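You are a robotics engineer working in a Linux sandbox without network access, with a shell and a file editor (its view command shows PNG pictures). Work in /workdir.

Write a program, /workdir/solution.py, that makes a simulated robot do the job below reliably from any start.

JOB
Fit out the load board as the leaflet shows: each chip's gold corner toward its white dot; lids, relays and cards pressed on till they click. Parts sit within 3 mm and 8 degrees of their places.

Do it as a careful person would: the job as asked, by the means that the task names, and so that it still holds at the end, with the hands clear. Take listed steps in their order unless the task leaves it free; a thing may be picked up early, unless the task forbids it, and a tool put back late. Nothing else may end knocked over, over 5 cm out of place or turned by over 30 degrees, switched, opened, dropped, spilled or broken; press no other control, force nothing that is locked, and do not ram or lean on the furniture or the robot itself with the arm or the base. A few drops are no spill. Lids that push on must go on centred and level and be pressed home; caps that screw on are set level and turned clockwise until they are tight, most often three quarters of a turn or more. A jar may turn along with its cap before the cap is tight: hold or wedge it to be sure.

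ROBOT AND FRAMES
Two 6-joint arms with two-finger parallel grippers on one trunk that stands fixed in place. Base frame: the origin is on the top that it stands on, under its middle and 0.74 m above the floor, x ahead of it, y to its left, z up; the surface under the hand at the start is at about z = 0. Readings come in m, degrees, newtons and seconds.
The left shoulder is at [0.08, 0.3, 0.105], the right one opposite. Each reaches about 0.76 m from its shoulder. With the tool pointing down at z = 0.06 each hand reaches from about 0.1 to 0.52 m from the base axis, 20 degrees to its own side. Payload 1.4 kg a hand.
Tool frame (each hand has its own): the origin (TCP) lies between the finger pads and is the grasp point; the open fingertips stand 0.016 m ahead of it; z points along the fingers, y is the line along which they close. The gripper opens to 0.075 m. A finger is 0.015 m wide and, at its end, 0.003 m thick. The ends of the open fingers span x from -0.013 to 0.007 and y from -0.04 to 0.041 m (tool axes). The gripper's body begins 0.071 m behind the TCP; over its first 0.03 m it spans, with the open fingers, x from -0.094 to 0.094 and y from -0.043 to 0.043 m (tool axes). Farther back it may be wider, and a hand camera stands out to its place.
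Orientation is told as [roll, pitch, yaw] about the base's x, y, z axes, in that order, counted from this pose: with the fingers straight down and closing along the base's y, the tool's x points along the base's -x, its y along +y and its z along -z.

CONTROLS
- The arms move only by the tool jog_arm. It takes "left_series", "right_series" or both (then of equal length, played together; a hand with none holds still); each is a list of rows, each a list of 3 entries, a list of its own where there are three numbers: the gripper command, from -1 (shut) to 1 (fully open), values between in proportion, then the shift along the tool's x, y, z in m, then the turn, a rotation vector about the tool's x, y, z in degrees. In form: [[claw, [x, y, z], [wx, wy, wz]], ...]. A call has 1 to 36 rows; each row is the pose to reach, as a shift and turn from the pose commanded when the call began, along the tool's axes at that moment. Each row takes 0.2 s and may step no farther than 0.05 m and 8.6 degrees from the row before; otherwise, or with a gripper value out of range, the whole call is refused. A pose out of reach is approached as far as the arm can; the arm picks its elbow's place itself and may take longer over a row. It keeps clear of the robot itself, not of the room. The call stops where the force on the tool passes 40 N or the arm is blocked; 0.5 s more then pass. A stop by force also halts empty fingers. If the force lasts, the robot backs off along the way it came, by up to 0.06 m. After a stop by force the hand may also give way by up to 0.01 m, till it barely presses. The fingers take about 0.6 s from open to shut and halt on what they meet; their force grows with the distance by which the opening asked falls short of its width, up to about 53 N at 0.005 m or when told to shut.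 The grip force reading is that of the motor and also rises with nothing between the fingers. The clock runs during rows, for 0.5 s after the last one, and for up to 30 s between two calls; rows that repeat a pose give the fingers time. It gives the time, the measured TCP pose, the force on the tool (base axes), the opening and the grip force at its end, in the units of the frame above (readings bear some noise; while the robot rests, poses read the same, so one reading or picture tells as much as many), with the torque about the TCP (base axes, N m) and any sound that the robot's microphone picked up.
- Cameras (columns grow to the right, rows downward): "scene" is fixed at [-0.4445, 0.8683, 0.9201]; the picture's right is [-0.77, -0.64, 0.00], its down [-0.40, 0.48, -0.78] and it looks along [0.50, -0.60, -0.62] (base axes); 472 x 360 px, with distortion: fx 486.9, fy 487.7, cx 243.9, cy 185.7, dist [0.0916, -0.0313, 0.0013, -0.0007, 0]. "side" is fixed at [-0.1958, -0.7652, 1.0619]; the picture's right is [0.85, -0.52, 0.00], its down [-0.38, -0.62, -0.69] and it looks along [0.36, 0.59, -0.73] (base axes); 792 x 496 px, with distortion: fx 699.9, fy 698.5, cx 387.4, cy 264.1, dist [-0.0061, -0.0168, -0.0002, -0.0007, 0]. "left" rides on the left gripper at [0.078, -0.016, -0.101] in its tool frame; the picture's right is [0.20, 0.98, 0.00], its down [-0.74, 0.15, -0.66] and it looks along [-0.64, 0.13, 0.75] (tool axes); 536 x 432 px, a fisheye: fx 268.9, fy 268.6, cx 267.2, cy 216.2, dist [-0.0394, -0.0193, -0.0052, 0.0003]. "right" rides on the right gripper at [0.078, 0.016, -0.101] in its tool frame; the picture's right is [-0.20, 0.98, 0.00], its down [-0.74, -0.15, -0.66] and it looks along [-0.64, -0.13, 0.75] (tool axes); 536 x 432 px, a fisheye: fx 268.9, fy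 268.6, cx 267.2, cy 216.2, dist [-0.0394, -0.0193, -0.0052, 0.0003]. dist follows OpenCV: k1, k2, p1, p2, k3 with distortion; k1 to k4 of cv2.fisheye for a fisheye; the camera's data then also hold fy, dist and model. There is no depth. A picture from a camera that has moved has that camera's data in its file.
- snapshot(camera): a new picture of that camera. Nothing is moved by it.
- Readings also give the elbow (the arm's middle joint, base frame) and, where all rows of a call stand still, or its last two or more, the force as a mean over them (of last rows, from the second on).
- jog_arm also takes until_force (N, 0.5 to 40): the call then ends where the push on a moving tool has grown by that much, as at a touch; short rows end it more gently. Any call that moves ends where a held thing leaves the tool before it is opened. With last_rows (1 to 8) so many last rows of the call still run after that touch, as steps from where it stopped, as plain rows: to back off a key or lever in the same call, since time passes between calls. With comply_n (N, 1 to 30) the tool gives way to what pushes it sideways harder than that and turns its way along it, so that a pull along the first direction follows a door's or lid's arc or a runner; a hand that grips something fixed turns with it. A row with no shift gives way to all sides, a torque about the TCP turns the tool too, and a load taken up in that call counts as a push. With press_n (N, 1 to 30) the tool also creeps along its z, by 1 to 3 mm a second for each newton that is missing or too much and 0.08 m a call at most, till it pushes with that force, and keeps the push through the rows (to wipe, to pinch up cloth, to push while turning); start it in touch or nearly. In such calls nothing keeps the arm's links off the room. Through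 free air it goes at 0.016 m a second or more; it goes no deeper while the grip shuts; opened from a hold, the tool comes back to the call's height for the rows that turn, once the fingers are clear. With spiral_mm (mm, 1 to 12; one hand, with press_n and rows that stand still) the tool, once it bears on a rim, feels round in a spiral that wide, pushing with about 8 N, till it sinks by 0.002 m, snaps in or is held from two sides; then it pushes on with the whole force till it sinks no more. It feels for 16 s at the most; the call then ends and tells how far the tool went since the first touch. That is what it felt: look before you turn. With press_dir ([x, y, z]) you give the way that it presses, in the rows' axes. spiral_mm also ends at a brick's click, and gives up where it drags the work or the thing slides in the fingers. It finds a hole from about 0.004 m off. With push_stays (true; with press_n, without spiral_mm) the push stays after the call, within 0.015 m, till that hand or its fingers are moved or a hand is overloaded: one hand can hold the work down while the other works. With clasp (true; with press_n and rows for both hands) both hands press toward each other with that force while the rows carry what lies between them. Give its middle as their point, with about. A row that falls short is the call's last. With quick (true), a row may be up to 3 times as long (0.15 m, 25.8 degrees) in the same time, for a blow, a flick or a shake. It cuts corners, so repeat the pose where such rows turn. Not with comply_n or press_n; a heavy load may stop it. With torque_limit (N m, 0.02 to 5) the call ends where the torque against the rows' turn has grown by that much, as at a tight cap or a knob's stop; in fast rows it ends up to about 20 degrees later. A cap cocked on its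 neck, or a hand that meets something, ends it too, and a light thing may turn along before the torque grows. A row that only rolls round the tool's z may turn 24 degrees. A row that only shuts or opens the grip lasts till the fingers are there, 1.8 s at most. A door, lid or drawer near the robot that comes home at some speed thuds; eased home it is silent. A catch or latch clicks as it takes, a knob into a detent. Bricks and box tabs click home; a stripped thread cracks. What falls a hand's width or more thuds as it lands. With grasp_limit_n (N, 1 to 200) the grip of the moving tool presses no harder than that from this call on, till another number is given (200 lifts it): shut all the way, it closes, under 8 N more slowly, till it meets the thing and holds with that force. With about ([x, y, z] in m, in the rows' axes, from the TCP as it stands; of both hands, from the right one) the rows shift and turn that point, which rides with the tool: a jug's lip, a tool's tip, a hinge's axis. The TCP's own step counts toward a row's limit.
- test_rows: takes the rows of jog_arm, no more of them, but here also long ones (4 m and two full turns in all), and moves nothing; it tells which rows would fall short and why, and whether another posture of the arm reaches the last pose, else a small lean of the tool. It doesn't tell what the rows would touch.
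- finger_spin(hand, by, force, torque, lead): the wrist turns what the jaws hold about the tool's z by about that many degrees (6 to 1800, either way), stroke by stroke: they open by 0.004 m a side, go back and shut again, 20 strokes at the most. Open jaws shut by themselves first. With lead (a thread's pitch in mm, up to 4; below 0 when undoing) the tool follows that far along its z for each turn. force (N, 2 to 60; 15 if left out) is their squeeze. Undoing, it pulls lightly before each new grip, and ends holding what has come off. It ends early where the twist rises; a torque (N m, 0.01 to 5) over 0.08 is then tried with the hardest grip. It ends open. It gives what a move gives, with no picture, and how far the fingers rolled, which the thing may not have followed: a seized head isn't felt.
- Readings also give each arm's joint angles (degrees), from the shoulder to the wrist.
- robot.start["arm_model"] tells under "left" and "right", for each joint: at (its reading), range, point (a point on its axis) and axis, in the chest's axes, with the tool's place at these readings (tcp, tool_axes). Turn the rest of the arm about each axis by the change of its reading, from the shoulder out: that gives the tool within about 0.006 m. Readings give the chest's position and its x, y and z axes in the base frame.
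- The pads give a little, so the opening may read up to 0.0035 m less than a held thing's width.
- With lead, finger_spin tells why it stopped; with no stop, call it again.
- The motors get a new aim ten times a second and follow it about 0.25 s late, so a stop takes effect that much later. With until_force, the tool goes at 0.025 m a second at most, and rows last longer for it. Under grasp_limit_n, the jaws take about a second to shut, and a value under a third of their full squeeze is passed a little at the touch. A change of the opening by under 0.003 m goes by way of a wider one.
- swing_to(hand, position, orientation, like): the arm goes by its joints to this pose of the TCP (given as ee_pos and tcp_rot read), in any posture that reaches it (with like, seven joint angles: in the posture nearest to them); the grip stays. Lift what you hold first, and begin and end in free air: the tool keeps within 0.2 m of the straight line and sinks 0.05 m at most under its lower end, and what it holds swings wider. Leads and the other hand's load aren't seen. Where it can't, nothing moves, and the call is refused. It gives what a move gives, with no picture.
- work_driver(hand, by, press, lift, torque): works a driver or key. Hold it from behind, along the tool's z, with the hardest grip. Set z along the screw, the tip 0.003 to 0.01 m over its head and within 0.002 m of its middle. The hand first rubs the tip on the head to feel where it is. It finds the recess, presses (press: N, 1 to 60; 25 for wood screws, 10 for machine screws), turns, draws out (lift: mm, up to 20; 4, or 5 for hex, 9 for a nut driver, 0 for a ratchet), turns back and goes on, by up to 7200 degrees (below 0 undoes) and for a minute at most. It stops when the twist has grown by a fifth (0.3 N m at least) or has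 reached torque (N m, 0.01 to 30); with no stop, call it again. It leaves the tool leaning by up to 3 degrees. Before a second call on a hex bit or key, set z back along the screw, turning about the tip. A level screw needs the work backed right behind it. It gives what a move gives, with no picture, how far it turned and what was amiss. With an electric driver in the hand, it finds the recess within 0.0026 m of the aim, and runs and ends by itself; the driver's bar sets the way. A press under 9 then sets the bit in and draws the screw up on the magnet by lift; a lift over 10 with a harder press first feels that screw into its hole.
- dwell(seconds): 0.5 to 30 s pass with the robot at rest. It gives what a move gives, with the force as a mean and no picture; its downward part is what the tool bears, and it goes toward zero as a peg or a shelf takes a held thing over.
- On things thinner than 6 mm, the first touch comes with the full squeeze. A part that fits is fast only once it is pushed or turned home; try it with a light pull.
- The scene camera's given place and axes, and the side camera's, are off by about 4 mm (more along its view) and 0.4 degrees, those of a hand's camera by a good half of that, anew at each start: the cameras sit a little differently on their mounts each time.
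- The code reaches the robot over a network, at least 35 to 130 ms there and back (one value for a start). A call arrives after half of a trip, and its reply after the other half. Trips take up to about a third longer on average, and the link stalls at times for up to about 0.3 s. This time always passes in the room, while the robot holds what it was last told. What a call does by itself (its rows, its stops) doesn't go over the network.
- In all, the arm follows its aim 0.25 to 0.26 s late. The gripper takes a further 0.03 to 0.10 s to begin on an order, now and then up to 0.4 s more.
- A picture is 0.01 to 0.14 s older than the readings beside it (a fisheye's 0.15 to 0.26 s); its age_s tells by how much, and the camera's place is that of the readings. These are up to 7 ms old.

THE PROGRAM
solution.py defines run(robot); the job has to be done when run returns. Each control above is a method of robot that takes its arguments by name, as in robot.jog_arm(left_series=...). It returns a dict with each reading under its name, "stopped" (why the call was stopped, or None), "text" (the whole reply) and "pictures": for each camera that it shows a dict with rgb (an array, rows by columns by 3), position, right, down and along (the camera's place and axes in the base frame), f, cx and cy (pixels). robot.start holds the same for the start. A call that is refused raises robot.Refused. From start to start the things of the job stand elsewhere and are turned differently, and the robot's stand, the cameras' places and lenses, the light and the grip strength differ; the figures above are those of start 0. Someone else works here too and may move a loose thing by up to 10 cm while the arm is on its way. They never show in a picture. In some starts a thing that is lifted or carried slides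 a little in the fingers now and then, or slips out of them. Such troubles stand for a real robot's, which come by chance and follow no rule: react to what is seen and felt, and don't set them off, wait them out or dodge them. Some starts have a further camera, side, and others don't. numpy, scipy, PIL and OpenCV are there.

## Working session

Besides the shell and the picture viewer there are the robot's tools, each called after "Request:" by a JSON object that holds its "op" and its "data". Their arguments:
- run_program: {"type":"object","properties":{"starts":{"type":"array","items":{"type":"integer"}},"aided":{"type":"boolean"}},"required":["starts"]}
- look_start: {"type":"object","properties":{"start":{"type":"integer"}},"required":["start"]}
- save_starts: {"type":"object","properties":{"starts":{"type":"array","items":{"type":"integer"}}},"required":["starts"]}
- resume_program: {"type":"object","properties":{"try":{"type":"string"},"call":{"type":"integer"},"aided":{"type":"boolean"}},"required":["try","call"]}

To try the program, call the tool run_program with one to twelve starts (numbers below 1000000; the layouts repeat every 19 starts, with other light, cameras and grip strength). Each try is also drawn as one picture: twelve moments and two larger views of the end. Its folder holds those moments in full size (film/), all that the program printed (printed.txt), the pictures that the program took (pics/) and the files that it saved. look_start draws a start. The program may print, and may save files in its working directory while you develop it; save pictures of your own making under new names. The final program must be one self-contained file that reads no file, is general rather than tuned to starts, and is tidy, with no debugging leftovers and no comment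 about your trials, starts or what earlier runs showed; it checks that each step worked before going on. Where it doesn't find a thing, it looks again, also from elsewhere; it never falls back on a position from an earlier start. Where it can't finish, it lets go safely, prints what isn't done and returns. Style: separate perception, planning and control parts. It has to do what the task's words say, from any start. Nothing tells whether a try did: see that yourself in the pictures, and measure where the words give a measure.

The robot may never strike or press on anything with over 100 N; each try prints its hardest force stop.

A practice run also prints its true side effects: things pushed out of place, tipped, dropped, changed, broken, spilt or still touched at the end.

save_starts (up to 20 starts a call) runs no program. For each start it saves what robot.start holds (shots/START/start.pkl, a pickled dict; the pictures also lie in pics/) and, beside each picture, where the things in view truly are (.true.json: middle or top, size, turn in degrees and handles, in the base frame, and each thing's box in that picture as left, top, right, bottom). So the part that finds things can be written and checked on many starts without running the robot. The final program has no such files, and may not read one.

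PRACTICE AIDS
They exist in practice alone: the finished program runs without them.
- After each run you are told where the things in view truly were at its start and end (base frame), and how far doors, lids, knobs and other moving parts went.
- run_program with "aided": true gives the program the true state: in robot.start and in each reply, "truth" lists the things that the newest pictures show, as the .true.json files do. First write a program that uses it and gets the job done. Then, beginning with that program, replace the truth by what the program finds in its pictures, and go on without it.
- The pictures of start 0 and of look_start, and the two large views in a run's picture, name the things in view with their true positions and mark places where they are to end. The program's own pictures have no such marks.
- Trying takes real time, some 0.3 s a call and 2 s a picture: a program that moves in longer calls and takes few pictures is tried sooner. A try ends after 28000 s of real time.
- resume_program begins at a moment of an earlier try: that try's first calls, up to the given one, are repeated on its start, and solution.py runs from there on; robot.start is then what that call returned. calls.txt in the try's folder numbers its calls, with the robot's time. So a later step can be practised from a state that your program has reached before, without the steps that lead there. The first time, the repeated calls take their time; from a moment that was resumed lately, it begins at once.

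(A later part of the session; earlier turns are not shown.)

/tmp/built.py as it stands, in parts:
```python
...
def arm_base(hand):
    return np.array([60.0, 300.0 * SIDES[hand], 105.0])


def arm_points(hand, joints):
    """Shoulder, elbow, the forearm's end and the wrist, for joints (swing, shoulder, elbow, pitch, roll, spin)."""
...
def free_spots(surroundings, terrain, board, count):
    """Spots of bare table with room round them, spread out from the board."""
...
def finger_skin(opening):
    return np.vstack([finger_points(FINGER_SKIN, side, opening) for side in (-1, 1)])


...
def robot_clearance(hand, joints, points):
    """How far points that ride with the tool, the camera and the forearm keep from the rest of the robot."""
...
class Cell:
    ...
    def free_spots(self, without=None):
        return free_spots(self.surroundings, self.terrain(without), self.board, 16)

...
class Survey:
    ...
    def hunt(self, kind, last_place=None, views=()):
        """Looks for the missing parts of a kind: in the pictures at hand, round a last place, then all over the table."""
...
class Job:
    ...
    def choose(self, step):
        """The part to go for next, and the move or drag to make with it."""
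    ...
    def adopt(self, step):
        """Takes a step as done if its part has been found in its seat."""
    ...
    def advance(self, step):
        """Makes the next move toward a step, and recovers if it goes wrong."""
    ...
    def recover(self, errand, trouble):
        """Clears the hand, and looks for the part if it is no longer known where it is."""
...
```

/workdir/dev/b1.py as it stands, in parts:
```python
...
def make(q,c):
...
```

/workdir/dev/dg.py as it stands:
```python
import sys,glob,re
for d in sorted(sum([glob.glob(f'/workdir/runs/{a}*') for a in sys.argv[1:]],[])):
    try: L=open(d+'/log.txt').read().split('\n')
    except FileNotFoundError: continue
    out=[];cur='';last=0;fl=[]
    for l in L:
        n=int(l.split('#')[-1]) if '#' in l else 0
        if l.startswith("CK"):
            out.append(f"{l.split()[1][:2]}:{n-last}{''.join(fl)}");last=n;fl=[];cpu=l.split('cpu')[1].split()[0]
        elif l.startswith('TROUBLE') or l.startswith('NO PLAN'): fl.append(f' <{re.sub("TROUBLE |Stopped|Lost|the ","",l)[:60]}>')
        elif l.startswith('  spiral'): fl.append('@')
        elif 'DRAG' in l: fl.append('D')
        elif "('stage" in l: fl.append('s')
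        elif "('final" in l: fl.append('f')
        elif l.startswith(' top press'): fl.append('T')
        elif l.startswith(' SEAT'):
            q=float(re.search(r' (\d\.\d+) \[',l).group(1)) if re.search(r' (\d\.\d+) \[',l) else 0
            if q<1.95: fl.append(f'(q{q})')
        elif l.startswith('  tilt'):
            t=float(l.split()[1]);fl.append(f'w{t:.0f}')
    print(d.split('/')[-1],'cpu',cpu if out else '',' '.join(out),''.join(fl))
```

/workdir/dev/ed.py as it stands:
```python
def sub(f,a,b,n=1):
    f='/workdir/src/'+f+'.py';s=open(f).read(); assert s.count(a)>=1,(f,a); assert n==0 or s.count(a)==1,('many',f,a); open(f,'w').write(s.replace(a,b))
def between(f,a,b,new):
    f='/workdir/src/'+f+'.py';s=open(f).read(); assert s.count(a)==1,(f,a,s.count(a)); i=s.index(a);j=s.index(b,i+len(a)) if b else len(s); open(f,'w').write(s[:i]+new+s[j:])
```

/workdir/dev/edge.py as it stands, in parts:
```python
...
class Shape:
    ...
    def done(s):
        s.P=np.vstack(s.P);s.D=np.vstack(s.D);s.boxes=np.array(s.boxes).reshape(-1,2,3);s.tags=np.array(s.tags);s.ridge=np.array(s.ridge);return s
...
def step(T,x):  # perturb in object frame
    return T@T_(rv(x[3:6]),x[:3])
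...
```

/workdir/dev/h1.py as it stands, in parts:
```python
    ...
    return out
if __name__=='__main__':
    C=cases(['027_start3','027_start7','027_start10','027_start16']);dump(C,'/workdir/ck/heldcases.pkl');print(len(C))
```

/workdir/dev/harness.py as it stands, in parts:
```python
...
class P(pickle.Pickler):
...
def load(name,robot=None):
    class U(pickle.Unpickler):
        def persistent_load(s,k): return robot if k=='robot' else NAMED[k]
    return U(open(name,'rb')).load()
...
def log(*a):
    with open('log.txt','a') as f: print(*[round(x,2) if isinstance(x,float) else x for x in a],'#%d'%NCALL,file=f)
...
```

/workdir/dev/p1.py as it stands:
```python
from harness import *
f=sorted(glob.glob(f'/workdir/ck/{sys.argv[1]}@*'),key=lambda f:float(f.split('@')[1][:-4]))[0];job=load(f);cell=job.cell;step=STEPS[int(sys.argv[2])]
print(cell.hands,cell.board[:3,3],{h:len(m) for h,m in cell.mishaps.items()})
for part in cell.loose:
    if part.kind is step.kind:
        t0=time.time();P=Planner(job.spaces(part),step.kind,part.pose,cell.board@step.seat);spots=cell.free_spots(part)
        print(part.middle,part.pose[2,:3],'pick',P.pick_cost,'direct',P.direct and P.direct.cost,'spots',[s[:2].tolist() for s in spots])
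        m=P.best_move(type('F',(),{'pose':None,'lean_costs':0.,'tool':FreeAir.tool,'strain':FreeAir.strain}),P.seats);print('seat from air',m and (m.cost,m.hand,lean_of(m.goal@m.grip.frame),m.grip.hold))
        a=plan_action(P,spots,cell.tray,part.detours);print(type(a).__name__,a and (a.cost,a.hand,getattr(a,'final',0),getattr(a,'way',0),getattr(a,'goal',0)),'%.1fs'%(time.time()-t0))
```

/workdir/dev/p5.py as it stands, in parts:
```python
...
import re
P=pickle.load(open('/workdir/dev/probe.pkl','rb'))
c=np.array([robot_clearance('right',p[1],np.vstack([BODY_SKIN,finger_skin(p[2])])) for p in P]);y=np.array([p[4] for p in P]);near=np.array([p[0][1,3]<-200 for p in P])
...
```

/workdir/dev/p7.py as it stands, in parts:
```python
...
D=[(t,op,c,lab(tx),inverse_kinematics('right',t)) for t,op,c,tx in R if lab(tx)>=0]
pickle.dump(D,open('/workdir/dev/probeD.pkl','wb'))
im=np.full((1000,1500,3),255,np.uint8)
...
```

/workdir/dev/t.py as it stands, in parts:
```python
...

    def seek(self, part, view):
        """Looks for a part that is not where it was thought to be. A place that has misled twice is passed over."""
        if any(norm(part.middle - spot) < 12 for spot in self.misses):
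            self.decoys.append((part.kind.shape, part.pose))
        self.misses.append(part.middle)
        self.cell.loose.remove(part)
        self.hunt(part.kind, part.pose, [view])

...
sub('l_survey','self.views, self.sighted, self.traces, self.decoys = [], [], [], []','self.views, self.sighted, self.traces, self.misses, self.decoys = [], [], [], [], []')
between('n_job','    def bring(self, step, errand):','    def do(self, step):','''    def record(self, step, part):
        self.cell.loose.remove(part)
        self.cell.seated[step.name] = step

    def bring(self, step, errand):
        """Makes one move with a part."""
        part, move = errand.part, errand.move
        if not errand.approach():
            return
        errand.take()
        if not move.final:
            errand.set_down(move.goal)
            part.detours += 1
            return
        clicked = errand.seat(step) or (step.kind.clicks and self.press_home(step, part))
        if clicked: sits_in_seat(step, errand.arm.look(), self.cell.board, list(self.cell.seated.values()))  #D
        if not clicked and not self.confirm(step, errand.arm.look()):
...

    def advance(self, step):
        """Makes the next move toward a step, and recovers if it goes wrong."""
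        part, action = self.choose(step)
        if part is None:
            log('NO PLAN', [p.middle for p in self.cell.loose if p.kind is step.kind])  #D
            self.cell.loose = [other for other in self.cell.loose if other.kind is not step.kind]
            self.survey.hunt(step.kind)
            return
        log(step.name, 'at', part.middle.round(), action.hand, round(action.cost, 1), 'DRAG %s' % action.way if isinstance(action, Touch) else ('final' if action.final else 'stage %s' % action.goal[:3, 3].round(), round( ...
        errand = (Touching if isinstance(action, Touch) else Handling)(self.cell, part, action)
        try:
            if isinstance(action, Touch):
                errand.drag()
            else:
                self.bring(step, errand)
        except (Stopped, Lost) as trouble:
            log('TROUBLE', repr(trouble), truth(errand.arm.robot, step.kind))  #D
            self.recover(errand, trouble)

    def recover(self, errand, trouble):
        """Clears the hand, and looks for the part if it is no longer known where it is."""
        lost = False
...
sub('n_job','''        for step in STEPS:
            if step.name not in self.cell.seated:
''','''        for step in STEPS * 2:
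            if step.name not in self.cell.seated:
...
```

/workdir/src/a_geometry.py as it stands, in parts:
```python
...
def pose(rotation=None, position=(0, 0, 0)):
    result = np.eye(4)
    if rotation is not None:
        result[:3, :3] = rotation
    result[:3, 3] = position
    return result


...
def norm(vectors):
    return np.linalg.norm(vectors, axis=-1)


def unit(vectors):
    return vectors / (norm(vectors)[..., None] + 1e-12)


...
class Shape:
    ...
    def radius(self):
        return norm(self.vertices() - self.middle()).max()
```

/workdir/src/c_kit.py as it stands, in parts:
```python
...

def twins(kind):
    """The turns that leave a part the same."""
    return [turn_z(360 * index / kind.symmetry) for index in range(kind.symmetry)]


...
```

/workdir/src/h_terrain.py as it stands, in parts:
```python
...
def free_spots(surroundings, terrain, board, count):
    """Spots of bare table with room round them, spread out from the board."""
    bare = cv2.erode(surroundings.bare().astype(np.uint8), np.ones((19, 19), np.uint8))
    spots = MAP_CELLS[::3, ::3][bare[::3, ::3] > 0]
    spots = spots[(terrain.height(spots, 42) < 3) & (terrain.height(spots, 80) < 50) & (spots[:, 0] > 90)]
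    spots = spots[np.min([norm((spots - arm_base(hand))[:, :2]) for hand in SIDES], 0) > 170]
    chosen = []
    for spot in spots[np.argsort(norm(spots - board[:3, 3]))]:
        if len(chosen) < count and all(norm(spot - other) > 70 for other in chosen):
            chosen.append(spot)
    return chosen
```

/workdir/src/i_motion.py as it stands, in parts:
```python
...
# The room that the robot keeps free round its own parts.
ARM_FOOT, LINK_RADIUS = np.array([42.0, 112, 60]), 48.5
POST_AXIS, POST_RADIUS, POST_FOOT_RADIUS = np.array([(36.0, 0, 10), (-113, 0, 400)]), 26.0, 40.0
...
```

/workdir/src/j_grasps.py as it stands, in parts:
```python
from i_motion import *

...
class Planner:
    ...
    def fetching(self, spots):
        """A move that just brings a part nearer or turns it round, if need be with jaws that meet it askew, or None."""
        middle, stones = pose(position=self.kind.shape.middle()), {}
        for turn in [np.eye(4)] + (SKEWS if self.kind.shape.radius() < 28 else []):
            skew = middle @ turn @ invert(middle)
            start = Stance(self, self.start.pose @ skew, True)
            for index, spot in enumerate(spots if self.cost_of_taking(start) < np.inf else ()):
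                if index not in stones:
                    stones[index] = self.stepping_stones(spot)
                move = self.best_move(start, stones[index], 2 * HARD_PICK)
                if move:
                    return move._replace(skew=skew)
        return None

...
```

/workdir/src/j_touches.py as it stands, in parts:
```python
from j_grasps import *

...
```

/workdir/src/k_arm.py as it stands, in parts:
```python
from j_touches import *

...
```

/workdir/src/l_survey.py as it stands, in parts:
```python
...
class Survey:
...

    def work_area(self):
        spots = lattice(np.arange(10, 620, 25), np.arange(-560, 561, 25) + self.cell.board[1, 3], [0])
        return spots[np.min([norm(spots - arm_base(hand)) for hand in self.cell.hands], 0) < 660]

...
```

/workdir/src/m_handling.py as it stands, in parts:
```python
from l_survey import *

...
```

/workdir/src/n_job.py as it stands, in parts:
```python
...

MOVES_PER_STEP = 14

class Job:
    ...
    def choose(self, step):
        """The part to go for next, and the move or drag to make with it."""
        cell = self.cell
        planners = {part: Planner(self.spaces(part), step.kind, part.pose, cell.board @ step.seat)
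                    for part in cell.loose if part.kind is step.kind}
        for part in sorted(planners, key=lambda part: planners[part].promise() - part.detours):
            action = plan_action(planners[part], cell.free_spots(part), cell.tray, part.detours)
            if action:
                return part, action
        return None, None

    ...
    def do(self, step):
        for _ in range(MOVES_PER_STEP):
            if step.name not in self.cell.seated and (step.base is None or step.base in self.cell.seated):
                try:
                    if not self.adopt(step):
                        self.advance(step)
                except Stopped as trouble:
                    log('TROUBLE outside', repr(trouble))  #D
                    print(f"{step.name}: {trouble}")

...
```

View /workdir/v/sv.png

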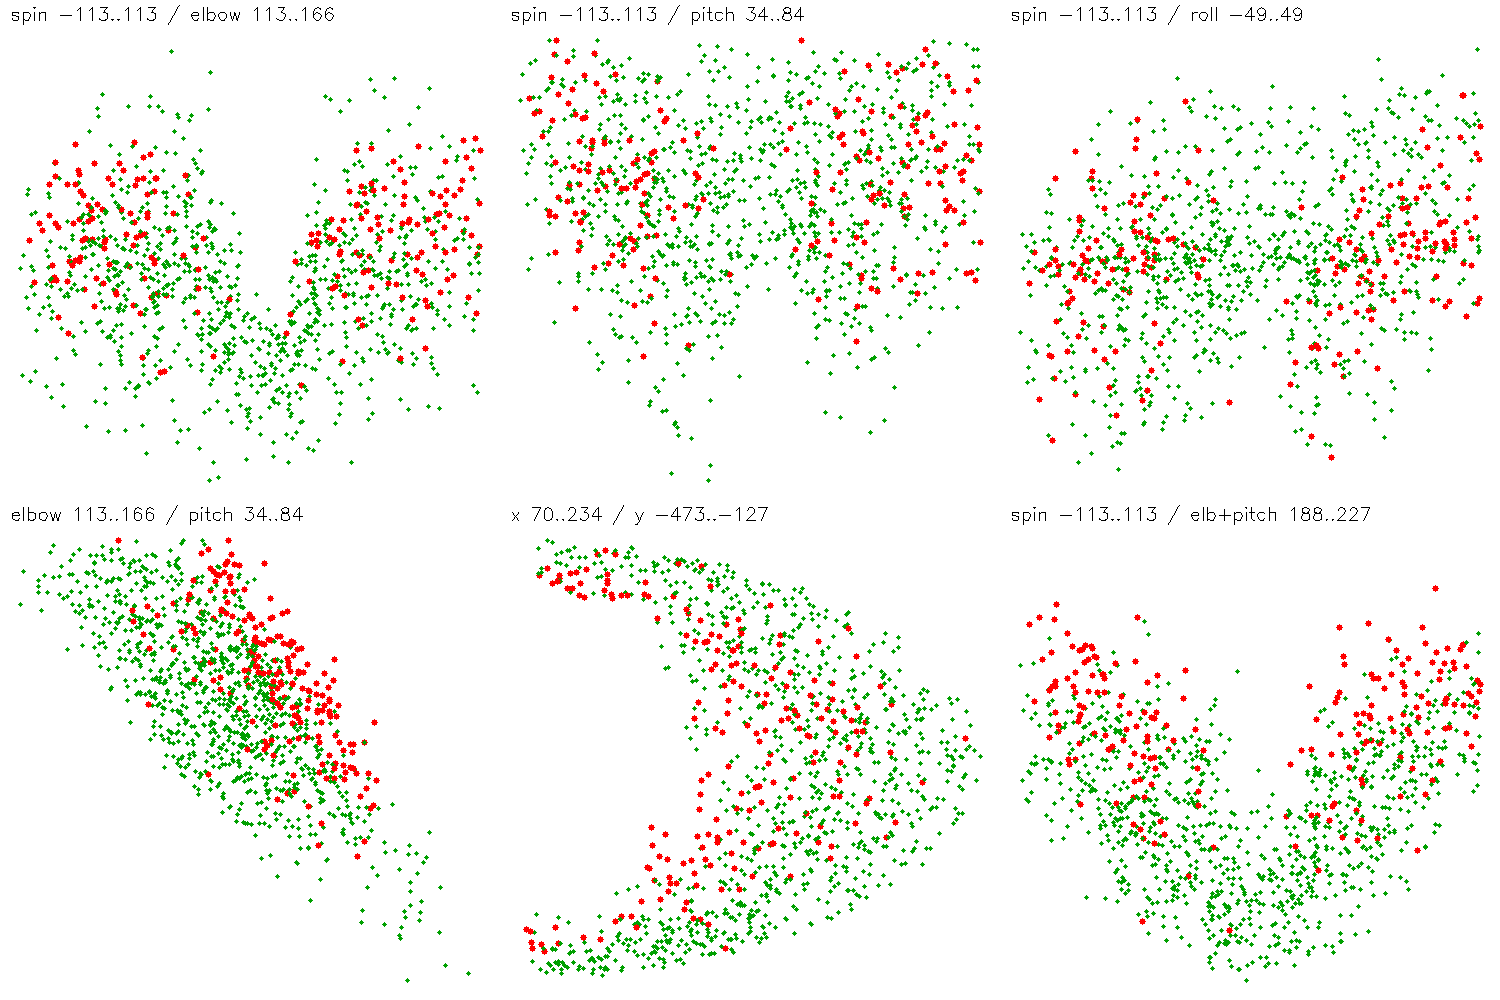

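```bash
cd /workdir; cat > dev/p8.py <<'E'
from harness import *
from scipy.optimize import least_squares
D=pickle.load(open('/workdir/dev/probeD.pkl','rb'))
Bd=[(p[0],p[2],0,2,p[1]) for p in pickle.load(open('/workdir/dev/probe.pkl','rb')) if not p[4]]
A=D+Bd[::2]
base=arm_base('right')*(1,1,0)
T=np.array([pose(position=-base)@d[0] for d in A]);op=np.array([d[1] for d in A],float);y=np.array([d[3] for d in A]);J=np.array([d[4] for d in A])
CH=np.array([arm_points('right',j)-base for j in J]);U=unit(CH[:,1]-CH[:,0]);SY=np.c_[-sin(J[:,0]),cos(J[:,0]),0*J[:,0]]
F0=np.array([(0,2,10,5),(-6,2,10,5),(-15,6,-15,12),(0,12,-40,12),(-45,10,-45,14)],float)
B0=np.array([(-20,35,-85,20),(-75,25,-85,20),(20,25,-100,20)],float)
C0=np.array([(84,20.6,-131.6,17),(80,17,-108,17),(70,15,-90,15)],float)
E0=np.array([42,112,20,45,70,48.5,0,10,45.])
x0=np.r_[F0.ravel(),B0.ravel(),C0.ravel(),E0]
def split(x): a=F0.size;b=a+B0.size;c=b+C0.size;return x[:a].reshape(-1,4),x[a:b].reshape(-1,4),x[b:c].reshape(-1,4),x[c:]
def gaps(x):
    F,B,C,E=split(x);n=len(A);P=[];r=[]
    for s in (1,-1):
        p=np.repeat(F[None,:,:3],n,0);p[...,1]=s*(p[...,1]+op[:,None]/2);P+=[p,np.repeat((B[:,:3]*(1,s,1))[None],n,0)];r+=[F[:,3],B[:,3]]
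    P.append(np.repeat(C[None,:,:3],n,0));r=np.concatenate(r+[C[:,3]]);P=np.concatenate(P,1)
    W=P@T[:,:3,:3].transpose(0,2,1)+T[:,None,:3,3]
    d=abs(W)-E[:3];box=norm(np.maximum(0,d))+np.minimum(0,d.max(-1))
    col=np.hypot(np.maximum(0,norm(W[...,:2])-E[3]),np.maximum(0,W[...,2]-E[4]))
    q=W-CH[:,None,0];t=np.clip((q*U[:,None]).sum(-1),E[6],264);link=norm(q-t[...,None]*U[:,None])-E[5]
    t=np.clip((q*SY[:,None]).sum(-1),-abs(E[7]),abs(E[7]));sh=norm(q-t[...,None]*SY[:,None])-E[8]
    return np.stack([box,col,link,sh],-1)-r[:,None]
def model(x,k=0):
    g=gaps(x).reshape(len(A),-1);m=g.min(1)
    return m if not k else m-k*np.log(np.exp(-(g-m[:,None])/k).sum(1))
def res(x,k):
    m=model(x,k);s=np.where(y==1,1,-1)
    return np.r_[np.where(y==2,0.15*m/(1+(m/6)**2)**.25,np.sqrt(2*np.logaddexp(0,-s*m/2))),(x-x0)/60]
def report(x):
    m=model(x);b=y<2;print('err',((m[b]>0)!=(y[b]==1)).mean().round(3),'false ok >0,3,5,10:',[int(((m>k)&(y==0)).sum()) for k in (0,3,5,10)],'missed <0,-5:',[int(((m<k)&(y==1)).sum()) for k in (0,-5)],'bound',np.percentile(m[y==2],[5,25,50,75,95]).round(1),flush=True)
if __name__=='__main__':
    rng=np.random.default_rng(int(sys.argv[1]));x=x0+rng.normal(0,5,len(x0))*(sys.argv[1]!='0');report(x)
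    for k in (3,1.5,0.5,0.1):
        x=least_squares(res,x,args=(k,),diff_step=None,max_nfev=14,x_scale=5.).x;report(x)
    for p in split(x):print(p.round(1))
    g=gaps(x);act=g.reshape(len(A),-1).argmin(1)[abs(model(x))<6];print(np.bincount(act,minlength=g[0].size).reshape(g[0].shape).T)
    np.save(f'/tmp/x{sys.argv[1]}.npy',x)
E
(python dev/p8.py 0 > /tmp/o0 & python dev/p8.py 1 > /tmp/o1; wait); cat /tmp/o0 /tmp/o1
```

```text
err 0.224 false ok >0,3,5,10: [338, 276, 233, 156] missed <0,-5: [119, 66] bound [-14.9  -7.9  -3.4  -0.2   5.5]
err 0.075 false ok >0,3,5,10: [108, 45, 32, 9] missed <0,-5: [45, 12] bound [-16.6  -1.2   1.8   4.4   7.1]
err 0.057 false ok >0,3,5,10: [66, 20, 11, 1] missed <0,-5: [51, 6] bound [-17.3  -2.5   0.3   2.8   5.6]
err 0.052 false ok >0,3,5,10: [57, 21, 11, 2] missed <0,-5: [48, 6] bound [-18.1  -2.6   0.1   2.8   5.5]
err 0.051 false ok >0,3,5,10: [56, 21, 10, 2] missed <0,-5: [48, 6] bound [-18.4  -2.7  -0.    2.7   5.5]
[[ -3.  -39.2   1.4  -7.8]
 [  5.2  22.8  18.6 -22.9]
 [-30.3 -42.1 -35.1  -2.3]
 [ 11.   21.1 -33.6 -20.9]
 [-76.6  20.  -65.4  -5. ]]
[[-17.1  42.6 -62.7   3.3]
 [-64.8  41.5 -73.7   6.3]
 [  2.   59.5 -65.3 -13.4]]
[[  61.8   17.8 -108.9   -5.9]
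 [ 100.1   13.3 -122.7  -23.4]
 [  77.1   21.6 -119.2   -6.4]]
[ 53.2 125.6  79.4  47.3  69.9  69.7  18.1   3.1  64.5]
[[ 46  30  15   3   3  10   4   1  35  47   9   3   1  10   1   1   0   0   1]
 [  0   0   0   0   0   0   0   0   0   0   0   0   0   0   0   0   0   0   0]
 [  0   0   0   6   8  17   6  24   0   0   0  10   6   9   6  19  35 103 108]
 [  7   5   2  17   8  19  19  45   1   4   4  32   3  19   8  69   7   0   3]]
err 0.231 false ok >0,3,5,10: [232, 179, 151, 101] missed <0,-5: [239, 134] bound [-22.1 -15.  -10.2  -5.1   1.5]
err 0.049 false ok >0,3,5,10: [61, 22, 14, 1] missed <0,-5: [38, 2] bound [-16.7  -1.8   0.9   2.9   5.7]
err 0.044 false ok >0,3,5,10: [51, 20, 11, 1] missed <0,-5: [39, 2] bound [-16.5  -2.3   0.3   2.6   5.1]
err 0.046 false ok >0,3,5,10: [48, 19, 10, 1] missed <0,-5: [45, 2] bound [-16.6  -2.7   0.1   2.3   5. ]
err 0.046 false ok >0,3,5,10: [49, 19, 11, 1] missed <0,-5: [45, 2] bound [-16.5  -2.7   0.1   2.3   5. ]
[[  7.3  22.8  20.6  -3. ]
 [ -1.5 -41.8   0.4  13.9]
 [-32.3 -14.6 -38.6  35.3]
 [ 17.9  17.6 -33.   -2.9]
 [-80.5  18.5 -65.5  18.3]]
[[ -7.4  47.3 -36.1  14.5]
 [-58.3  36.6 -69.7  33.7]
 [  2.3  58.3 -66.4   8.9]]
[[  97.1   36.7 -130.7    3.8]
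 [ 106.1   10.6 -121.6   -1.4]
 [  71.    18.2 -106.8   19. ]]
[ 31.2 102.7  61.   26.   72.3  41.5  14.8   0.   43.6]
[[28 39  6  2  4  8  6  1 46 28 10  3  1 14  3  2  0  0  4]
 [ 0  0  0  0  0  0  0  0  0  0  0  0  0  0  0  0  0  0  0]
 [ 0  0  0  0  0  0  0  0  0  0  0  0  1  0  0  0 85 88 58]
 [ 7  8  7 13  5 38 41 65  3  1  7 32  3 30 31 73  0  1 21]]
```

```bash
cd /workdir; sed -i 's/^base=arm_base/A=[(d[0],75.,*d[2:]) for d in D]+Bd[::2]\nbase=arm_base/' dev/p8.py; cat >> dev/p8.py <<'E'
    if sys.argv[1]=='0':
        c=np.array([robot_clearance('right',d[4],np.vstack([BODY_SKIN,finger_skin(d[1])])) for d in A]);b=y<2
        print('OLD err',((c[b]>0)!=(y[b]==1)).mean().round(3),'false ok >0,3,5,10:',[int(((c>k)&(y==0)).sum()) for k in (0,3,5,10)],'missed <0,-5:',[int(((c<k)&(y==1)).sum()) for k in (0,-5,-10)])
E
(python dev/p8.py 0 > /tmp/o0 & python dev/p8.py 1 > /tmp/o1; wait); tail -n +5 /tmp/o0;  tail -n +5 /tmp/o1
```

```text
err 0.049 false ok >0,3,5,10: [46, 12, 8, 2] missed <0,-5: [53, 2] bound [-4.4 -1.   1.1  3.   5.9]
[[  2.    1.   10.4   8.6]
 [ -6.6  -0.3   7.9   9.2]
 [ -7.    3.2 -30.3  18. ]
 [ -1.3  16.8 -62.1  12.2]
 [-51.6   6.2 -64.2  24.3]]
[[-18.7  37.5 -86.3  15.8]
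 [-75.6  33.6 -73.9  33.1]
 [  3.2  29.3 -88.2   5.9]]
[[  87.8   28.5 -128.5   19.6]
 [  83.6   15.9 -105.7   16.9]
 [  72.6   17.6  -92.6    7.6]]
[ 33.2 103.8  56.5  39.3  70.   35.4  -6.    0.   45.7]
[[33  8 13  1  2  0  4  0 49 19 22  3  1  0  3  0  0  4  0]
 [ 5  0  0  0  0  0  0  0 17  0  0  0  0  0  0  0  0  0  0]
 [ 0  0  0  0  0  0  0  0  0  0  0  0  0  0  0  0 90 79  0]
 [ 3  0 53 87 35  6  8  0  7  0 68 97 29  7 13  6  7 42  8]]
OLD err 0.095 false ok >0,3,5,10: [9, 2, 1, 1] missed <0,-5: [185, 51, 12]
err 0.049 false ok >0,3,5,10: [49, 12, 7, 3] missed <0,-5: [50, 2] bound [-4.3 -1.   0.9  2.9  5.9]
[[  9.2   8.1  23.4  -0.6]
 [ -4.5  -4.7  -0.3  19.3]
 [ -8.4   2.6 -33.6  23.1]
 [ -1.5  17.3 -61.2  15.3]
 [-58.8   1.3 -65.9  33.2]]
[[-32.5  41.1 -88.9  18.3]
 [-83.3  41.  -76.4  27.5]
 [  5.5  52.3 -83.1   3.8]]
[[  91.4   32.  -131.4   20.2]
 [  91.5   13.7 -105.9   14.2]
 [  71.6   15.5  -98.1   17.7]]
[ 29.4 100.4  55.7  35.8  73.   31.6  19.8   0.   42.2]
[[26 21  9  1  6  0  2  0 32 44 21  1  3  0  1  0  0  1  4]
 [ 7  1  0  0  0  0  0  0 10  0  0  0  0  0  0  0  0  0  0]
 [ 0  0  0  0  0  0  0  0  0  0  0  0  0  0  0  0 88 74  4]
 [ 0  4 53 82 35  5  5  6  0 10 67 86 35  4  3 12  5 22 37]]
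```

```bash
cd /workdir/dev; python - <<'E'
from ed import *
sub('i_motion','''np.array([42.0, 112, 60]), 48.5''','''np.array([38.0, 108, 58]), 48.5''')
sub('j_touches','''    chosen = []
    for point in points[np.argsort(norm(points - middle))]:
        if all(norm(point - other) > 16 for other in chosen):''','''    chosen, spacing = [], 4 if is_small(kind) else 16
    for point in points[np.argsort(norm(points - middle))]:
        if all(norm(point - other) > spacing for other in chosen):''')
sub('j_grasps','(SKEWS if self.kind.shape.radius() < 28 else [])','SKEWS * is_small(self.kind)')
sub('c_kit','''def twins(kind):''','''def is_small(kind):
    return kind.shape.radius() < 28


def twins(kind):''')
between('n_job','    def advance','        log(step.name','''    def advance(self, step):
        """Makes the next move toward a step, and recovers if it goes wrong; tells whether there was a move to make."""
        part, action = self.choose(step)
        if part is None:
            log('NO PLAN', [p.middle for p in self.cell.loose if p.kind is step.kind])  #D
            return False
''')
sub('n_job','''            self.recover(errand, trouble)

''','''            self.recover(errand, trouble)
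        return True

''')
between('n_job','    def do(self','    def work','''    def do(self, step):
        """Works on a step till it is done. With no move to make, it looks afresh for the parts."""
        hunts = 0
        for _ in range(MOVES_PER_STEP):
            try:
                if step.name in self.cell.seated or self.adopt(step) or hunts > HUNTS_PER_STEP:
                    break
                if not self.advance(step):
                    hunts += 1
                    if hunts <= HUNTS_PER_STEP:
                        self.survey.hunt_afresh(step.kind)
            except Stopped as trouble:
                log('TROUBLE outside', repr(trouble))  #D
                print(f"{step.name}: {trouble}")

''')
sub('n_job','''            if step.name not in self.cell.seated:
                self.do(step)''','''            if step.name not in self.cell.seated and (step.base is None or step.base in self.cell.seated):
                self.do(step)''')
sub('n_job','MOVES_PER_STEP = 14','MOVES_PER_STEP, HUNTS_PER_STEP = 14, 2')
sub('l_survey','''    def seek(self''','''    def hunt_afresh(self, kind):
        self.cell.loose = [part for part in self.cell.loose if part.kind is not kind]
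        self.hunt(kind)

    def seek(self''')
sub('n_job','cell.free_spots(part), cell.tray','cell.free_spots(part)[max(0, part.detours - 3):], cell.tray')
E
cd ..; python dev/p1.py 028_start32_10 11; grep -n "NO PLAN\|find " runs/028_start19/log.txt | cut -c1-220 | head -20
```

```text
['right', 'left'] [287.58 -74.22  14.3 ] {'left': 0, 'right': 0}
[ 105.27 -380.12   15.16] [0.01 0.   1.  ] pick inf direct None spots [[160.0, -56.0], [160.0, 16.0], [400.0, 64.0], [244.0, 100.0], [376.0, 136.0], [232.0, 172.0], [304.0, 208.0], [376.0, 208.0], [232.0, 244.0], [304.0, 280.0], [376.0, 280.0], [172.0, -428.0], [232.0, 316.0], [544.0, -380.0], [448.0, 304.0], [424.0, -464.0]]
seat from air (np.float64(0.36071428399659866), 'right', np.float64(0.0), Hold(heading=0, width=21, length=16, bottom=8, top=30, cost=0.0))
1: find orange relay [(2.18, [389.0, 1.0, 15.0], 1.0), (2.02, [129.0, -187.0, 15.0], 1.0), (1.37, [556.0, -148.0, 16.0], 1.0)] #52
317:NO PLAN [] #378
318: find orange relay [(1.67, [558.0, -150.0, 15.0], 1.0)] #410
319: find orange relay [(1.67, [558.0, -150.0, 15.0], 1.0)] #410Traceback (most recent call last):
  File "/workdir/dev/p1.py", line 9, in <module>
    a=plan_action(P,spots,cell.tray,part.detours);print(type(a).__name__,a and (a.cost,a.hand,getattr(a,'final',0),getattr(a,'way',0),getattr(a,'goal',0)),'%.1fs'%(time.time()-t0))
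  File "/workdir/src/j_touches.py", line 103, in plan_action
    return drag or planner.next_move(spots, perches, detours) or plan_drag(planner, spots)
                   ~~~~~~~~~~~~~~~~~^^^^^^^^^^^^^^^^^^^^^^^^^
  File "/workdir/src/j_grasps.py", line 304, in next_move
    return move or self.fetching(spots)
                   ~~~~~~~~~~~~~^^^^^^^
  File "/workdir/src/j_grasps.py", line 287, in fetching
    for turn in [np.eye(4)] + SKEWS * is_small(self.kind):
                              ~~~~~~^~~~~~~~~~~~~~~~~~~~~
TypeError: can't multiply sequence by non-int of type 'numpy.bool'
```

```bash
cd /workdir/dev; python - <<'E'
from ed import *
sub('j_grasps','SKEWS * is_small(self.kind)','(SKEWS if is_small(self.kind) else [])')
E
cd ..; python dev/p1.py 028_start32_10 11; python dev/dg.py 028 2>&1 | cut -c1-200 | grep -v "card" | head -90
```

```text
['right', 'left'] [287.58 -74.22  14.3 ] {'left': 0, 'right': 0}
[ 105.27 -380.12   15.16] [0.01 0.   1.  ] pick inf direct None spots [[160.0, -56.0], [160.0, 16.0], [400.0, 64.0], [244.0, 100.0], [376.0, 136.0], [232.0, 172.0], [304.0, 208.0], [376.0, 208.0], [232.0, 244.0], [304.0, 280.0], [376.0, 280.0], [172.0, -428.0], [232.0, 316.0], [544.0, -380.0], [448.0, 304.0], [424.0, -464.0]]
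seat from air (np.float64(0.36071428399659866), 'right', np.float64(0.0), Hold(heading=0, width=21, length=16, bottom=8, top=30, cost=0.0))
Touch (np.float64(1.0723429227363692), 'right', 0, array([ 56.29, -32.5 ,   0.  ]), 0) 13.1s
028_start19 cpu 229 su:52 0:21f 1:20f 2:24f 3:18f 4:19f 5:36sf 6:26f 7:34Df 8:23f 9:25f 10:26f 11:27f 12:27f 13:76 <NO PLAN [] #378>sf 14:62Dfw-25w-11 15:68fw-11@@ 
028_start21 cpu 634 su:50 0:21f 1:22f 2:21f 3:37sf 4:19f 5:19f 6:40f <('fingers missed part') [([363, 111, 5], 107.0, 0), ([455, 1>f <('socket lid is not where it was seen') [([363, 111, 5], 107>f 7:8
028_start24 cpu 1895 su:51 0:20f 1:20f 2:23f 3:30f <('chip nest is not where it was seen') [([200, 551, 7], -114>f 4:24f 5:22f 6:23f 7:36Df 8:19f 9:22f 10:22f 11:48sf@ 12:27f@ 13:25f 14:413sfw3@@@ <('
028_start25 cpu 158 su:50 0:19f 1:18f 2:20f 3:23f(q1.9) 4:20f 5:23f 6:25f 7:22f 8:23f 9:22f 10:22f 11:29f 12:45f <('fingers met something') [([274, -207, 15], 109.0, 0), ([33>f 13:24f 14:59fw-0@@(q1.3
028_start28 cpu 212 su:52 0:22f 1:22f 2:20f 3:30Df 4:20f 5:17f 6:27f 7:22f 8:20f 9:35f@ 10:23f 11:25f 12:25f 13:61ssff 14:60fw-36w9@ 15:77DsDDsffw-9 
028_start32 cpu 2666 su:50 0:21f 1:21f 2:22f 3:31f(q1.67) 4:22f 5:39sf 6:26f 7:30f 8:22f 9:20f 10:25f 11:423 <NO PLAN [array([ 105.27, -380.12,   15.16])] #329> <NO PLAN [array([ 104.42, -380.47,   14
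028_start33 cpu 178 su:42 0:18f 1:18f 2:19f 3:33sf 4:18f 5:23f 6:22f 7:26f 8:22f 9:22f 10:23f 11:24f 12:23f 13:25f 14:317ssfw-6@@@ <('part does not go in') [([290, 482, 48], 90.0, 8)] #437>ffw-3@@@ <(
028_start36 cpu 464 su:41 0:19f 1:23f 2:20f 3:22f 4:22f 5:21f 6:25f 7:23f 8:21f 9:18f 10:21f 11:212ssssssssssssss 12:20f 13:40sf 14:119fw-2@@@ <('part does not go in') [([290, 482, 48], 91.0, 8)] #606
```

```bash
cd /workdir; ls; wc -l src/*.py; cat dev/devsol.sh; cat dev/build.py; ls runs | tail -20; free -m
```

```text
ck
dev
pics
runs
shots
solution.py
src
start0
v
   213 src/a_geometry.py
    74 src/b_robot.py
   219 src/c_kit.py
   175 src/d_view.py
   132 src/e_calibration.py
   107 src/f_search.py
   341 src/g_finder.py
   128 src/h_terrain.py
   147 src/i_motion.py
   304 src/j_grasps.py
   103 src/j_touches.py
   162 src/k_arm.py
   267 src/l_survey.py
   356 src/m_handling.py
   154 src/n_job.py
  2882 total
cat > /workdir/solution.py <<'F'
import sys;sys.path[:0]=['/workdir/dev']
from harness import dev_run
def run(robot): dev_run(robot)
F
import glob,re,ast,sys,collections
out=''
for f in sorted(glob.glob('/workdir/src/*.py')):
    L=[l for l in open(f).read().split('\n') if not l.rstrip().endswith('#D') and not re.match(r'from [a-z]_\w+ import \*',l)]
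    out+='\n'.join(L).strip('\n')+'\n\n\n'
out=out.rstrip('\n')+'\n'
tree=ast.parse(out)
names=collections.Counter(re.findall(r'[A-Za-z_]\w*',out))
defs=[n.name for n in ast.walk(tree) if isinstance(n,(ast.FunctionDef,ast.ClassDef))]+[n.id for n in ast.walk(tree) if isinstance(n,ast.Name) and isinstance(n.ctx,ast.Store)]+[n.attr for n in ast.walk(tree) if isinstance(n,ast.Attribute) and isinstance(n.ctx,ast.Store)]
print('used once:',sorted({d for d in defs if names[d]==1}))
import builtins
known=set(defs)|set(dir(builtins))|{a.arg for n in ast.walk(tree) if isinstance(n,ast.arguments) for a in n.args+n.kwonlyargs+[x for x in (n.vararg,n.kwarg) if x]}|{a.asname or a.name for n in ast.walk(tree) if isinstance(n,(ast.Import,ast.ImportFrom)) for a in n.names}|{n.name for n in ast.walk(tree) if isinstance(n,ast.ExceptHandler)}
print('unknown:',{n.id for n in ast.walk(tree) if isinstance(n,ast.Name) and n.id not in known})
print('lines',out.count('\n'),'long',[i+1 for i,l in enumerate(out.split('\n')) if len(l)>130])
open(sys.argv[1] if len(sys.argv)>1 else '/workdir/solution.py','w').write(out)
021_start1
022_start1
023_start1
024_start1
025_start1
026_start1
027_start10
027_start16
027_start3
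027_start7
028_start19
028_start21
028_start24
028_start25
028_start28
028_start32
028_start33
028_start36
029_start32
030_start32
               total        used        free      shared  buff/cache   available
Mem:            3984         360        3489          13         371        3624
Swap:              0           0           0
```

```bash
cd /workdir; cat src/n_job.py
```

```text
from m_handling import *


# ======================================================================================================================
# Control: the job
# ======================================================================================================================

MOVES_PER_STEP, HUNTS_PER_STEP = 14, 2


class Job:
    """Works through the leaflet's steps."""

    def __init__(self, robot):
        self.cell = Cell(robot)
        self.survey = Survey(self.cell)

    def spaces(self, without):
        return {hand: space for hand, space in self.cell.spaces(without).items() if hand in self.cell.hands}

    def choose(self, step):
        """The part to go for next, and the move or drag to make with it."""
        cell = self.cell
        planners = {part: Planner(self.spaces(part), step.kind, part.pose, cell.board @ step.seat)
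                    for part in cell.loose if part.kind is step.kind}
        for part in sorted(planners, key=lambda part: planners[part].promise() - part.detours):
            action = plan_action(planners[part], cell.free_spots(part)[max(0, part.detours - 3):], cell.tray, part.detours)
            if action:
                return part, action
        return None, None

    def confirm(self, step, view):
        """Whether a step's part shows in its seat, in this picture or else in one from elsewhere."""
        seated = [other for other in self.cell.seated.values() if other is not step]
        if sits_in_seat(step, view, self.cell.board, seated):
            return True
        return any(sits_in_seat(step, other, self.cell.board, seated)
                   for other in self.survey.overlook(apply(self.cell.board @ step.seat, flat_offsets(40, 20)), 2))

    def press_home(self, step, part):
        """Presses on a part that stands in its seat; tells whether it clicked."""
        for _ in range(2):
            touch = plan_press(self.spaces(part), step.kind, part.pose)
            log(' top press', touch and (touch.hand, touch.cost))  #D
            if touch and Touching(self.cell, part, touch).press():
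                return True
        return False

    def record(self, step, part):
        self.cell.loose.remove(part)
        self.cell.seated[step.name] = step

    def bring(self, step, errand):
        """Makes one move with a part."""
        part, move = errand.part, errand.move
        if not errand.approach():
            return
        errand.take()
        if not move.final:
            errand.set_down(move.goal)
            part.detours += 1
            return
        clicked = errand.seat(step) or (step.kind.clicks and self.press_home(step, part))
        if clicked: sits_in_seat(step, errand.arm.look(), self.cell.board, list(self.cell.seated.values()))  #D
        if not clicked and not self.confirm(step, errand.arm.look()):
            raise Lost(f"the {step.kind.name} does not sit in its seat")
        self.record(step, part)

    def adopt(self, step):
        """Takes a step as done if its part has been found in its seat."""
        for part in self.cell.loose:
            if part.kind is step.kind and in_place(step.kind, part.pose, self.cell.board @ step.seat):
                log('ADOPT', step.name)  #D
                if step.kind.clicks:
                    self.press_home(step, part)
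                self.record(step, part)
                return True
        return False

    def advance(self, step):
        """Makes the next move toward a step, and recovers if it goes wrong; tells whether there was a move to make."""
        part, action = self.choose(step)
        if part is None:
            log('NO PLAN', [p.middle for p in self.cell.loose if p.kind is step.kind])  #D
            return False
        log(step.name, 'at', part.middle.round(), action.hand, round(action.cost, 1), 'DRAG %s' % action.way if isinstance(action, Touch) else ('final' if action.final else 'stage %s' % action.goal[:3, 3].round(), round(lean_of(part.pose @ action.skew @ action.grip.frame)), round(lean_of(action.goal @ action.grip.frame)), action.grip.hold.width, action.opening))  #D
        errand = (Touching if isinstance(action, Touch) else Handling)(self.cell, part, action)
        try:
            if isinstance(action, Touch):
                errand.drag()
            else:
                self.bring(step, errand)
        except (Stopped, Lost) as trouble:
            log('TROUBLE', repr(trouble), truth(errand.arm.robot, step.kind))  #D
            self.recover(errand, trouble)
        return True

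    def recover(self, errand, trouble):
        """Clears the hand, and looks for the part if it is no longer known where it is."""
        lost = False
        for way_out in (errand.give_up, errand.give_up, errand.let_go, errand.give_up):
            lost = lost or isinstance(trouble, Lost) or errand.dropped
            if not lost:
                self.cell.mishaps[errand.hand].append(errand.aim)
            try:
                way_out()
                break
            except (Stopped, Lost) as further:
                log('TROUBLE again', repr(further))  #D
                trouble = further
        if lost:
            self.survey.seek(errand.part, errand.arm.look())

    def do(self, step):
        """Works on a step till it is done. With no move to make, it looks afresh for the parts."""
        hunts = 0
        for _ in range(MOVES_PER_STEP):
            try:
                if step.name in self.cell.seated or self.adopt(step) or hunts > HUNTS_PER_STEP:
                    break
                if not self.advance(step):
                    hunts += 1
                    if hunts <= HUNTS_PER_STEP:
                        self.survey.hunt_afresh(step.kind)
            except Stopped as trouble:
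                log('TROUBLE outside', repr(trouble))  #D
                print(f"{step.name}: {trouble}")

    def work(self):
        if self.cell.board is None:
            self.survey.run()
            checkpoint(self, 'survey')  #D
        for step in STEPS * 2:
            if step.name not in self.cell.seated and (step.base is None or step.base in self.cell.seated):
                self.do(step)
                checkpoint(self, str(STEPS.index(step)), step)  #D

    def finish(self):
        """Takes the hands out of the way, and tells what is left undone."""
        try:
            self.cell.park()
        except Stopped as trouble:
            print(f"The arms could not be parked: {trouble}")
        undone = [step.name for step in STEPS if step.name not in self.cell.seated]
        print("Not done: " + ", ".join(undone) if undone else "The board is fitted out.")


def run(robot):
    job = Job(robot)
    try:
        job.work()
    except (Unfinished, Stopped) as trouble:
        print(f"The job had to be broken off: {trouble}")
    job.finish()
```

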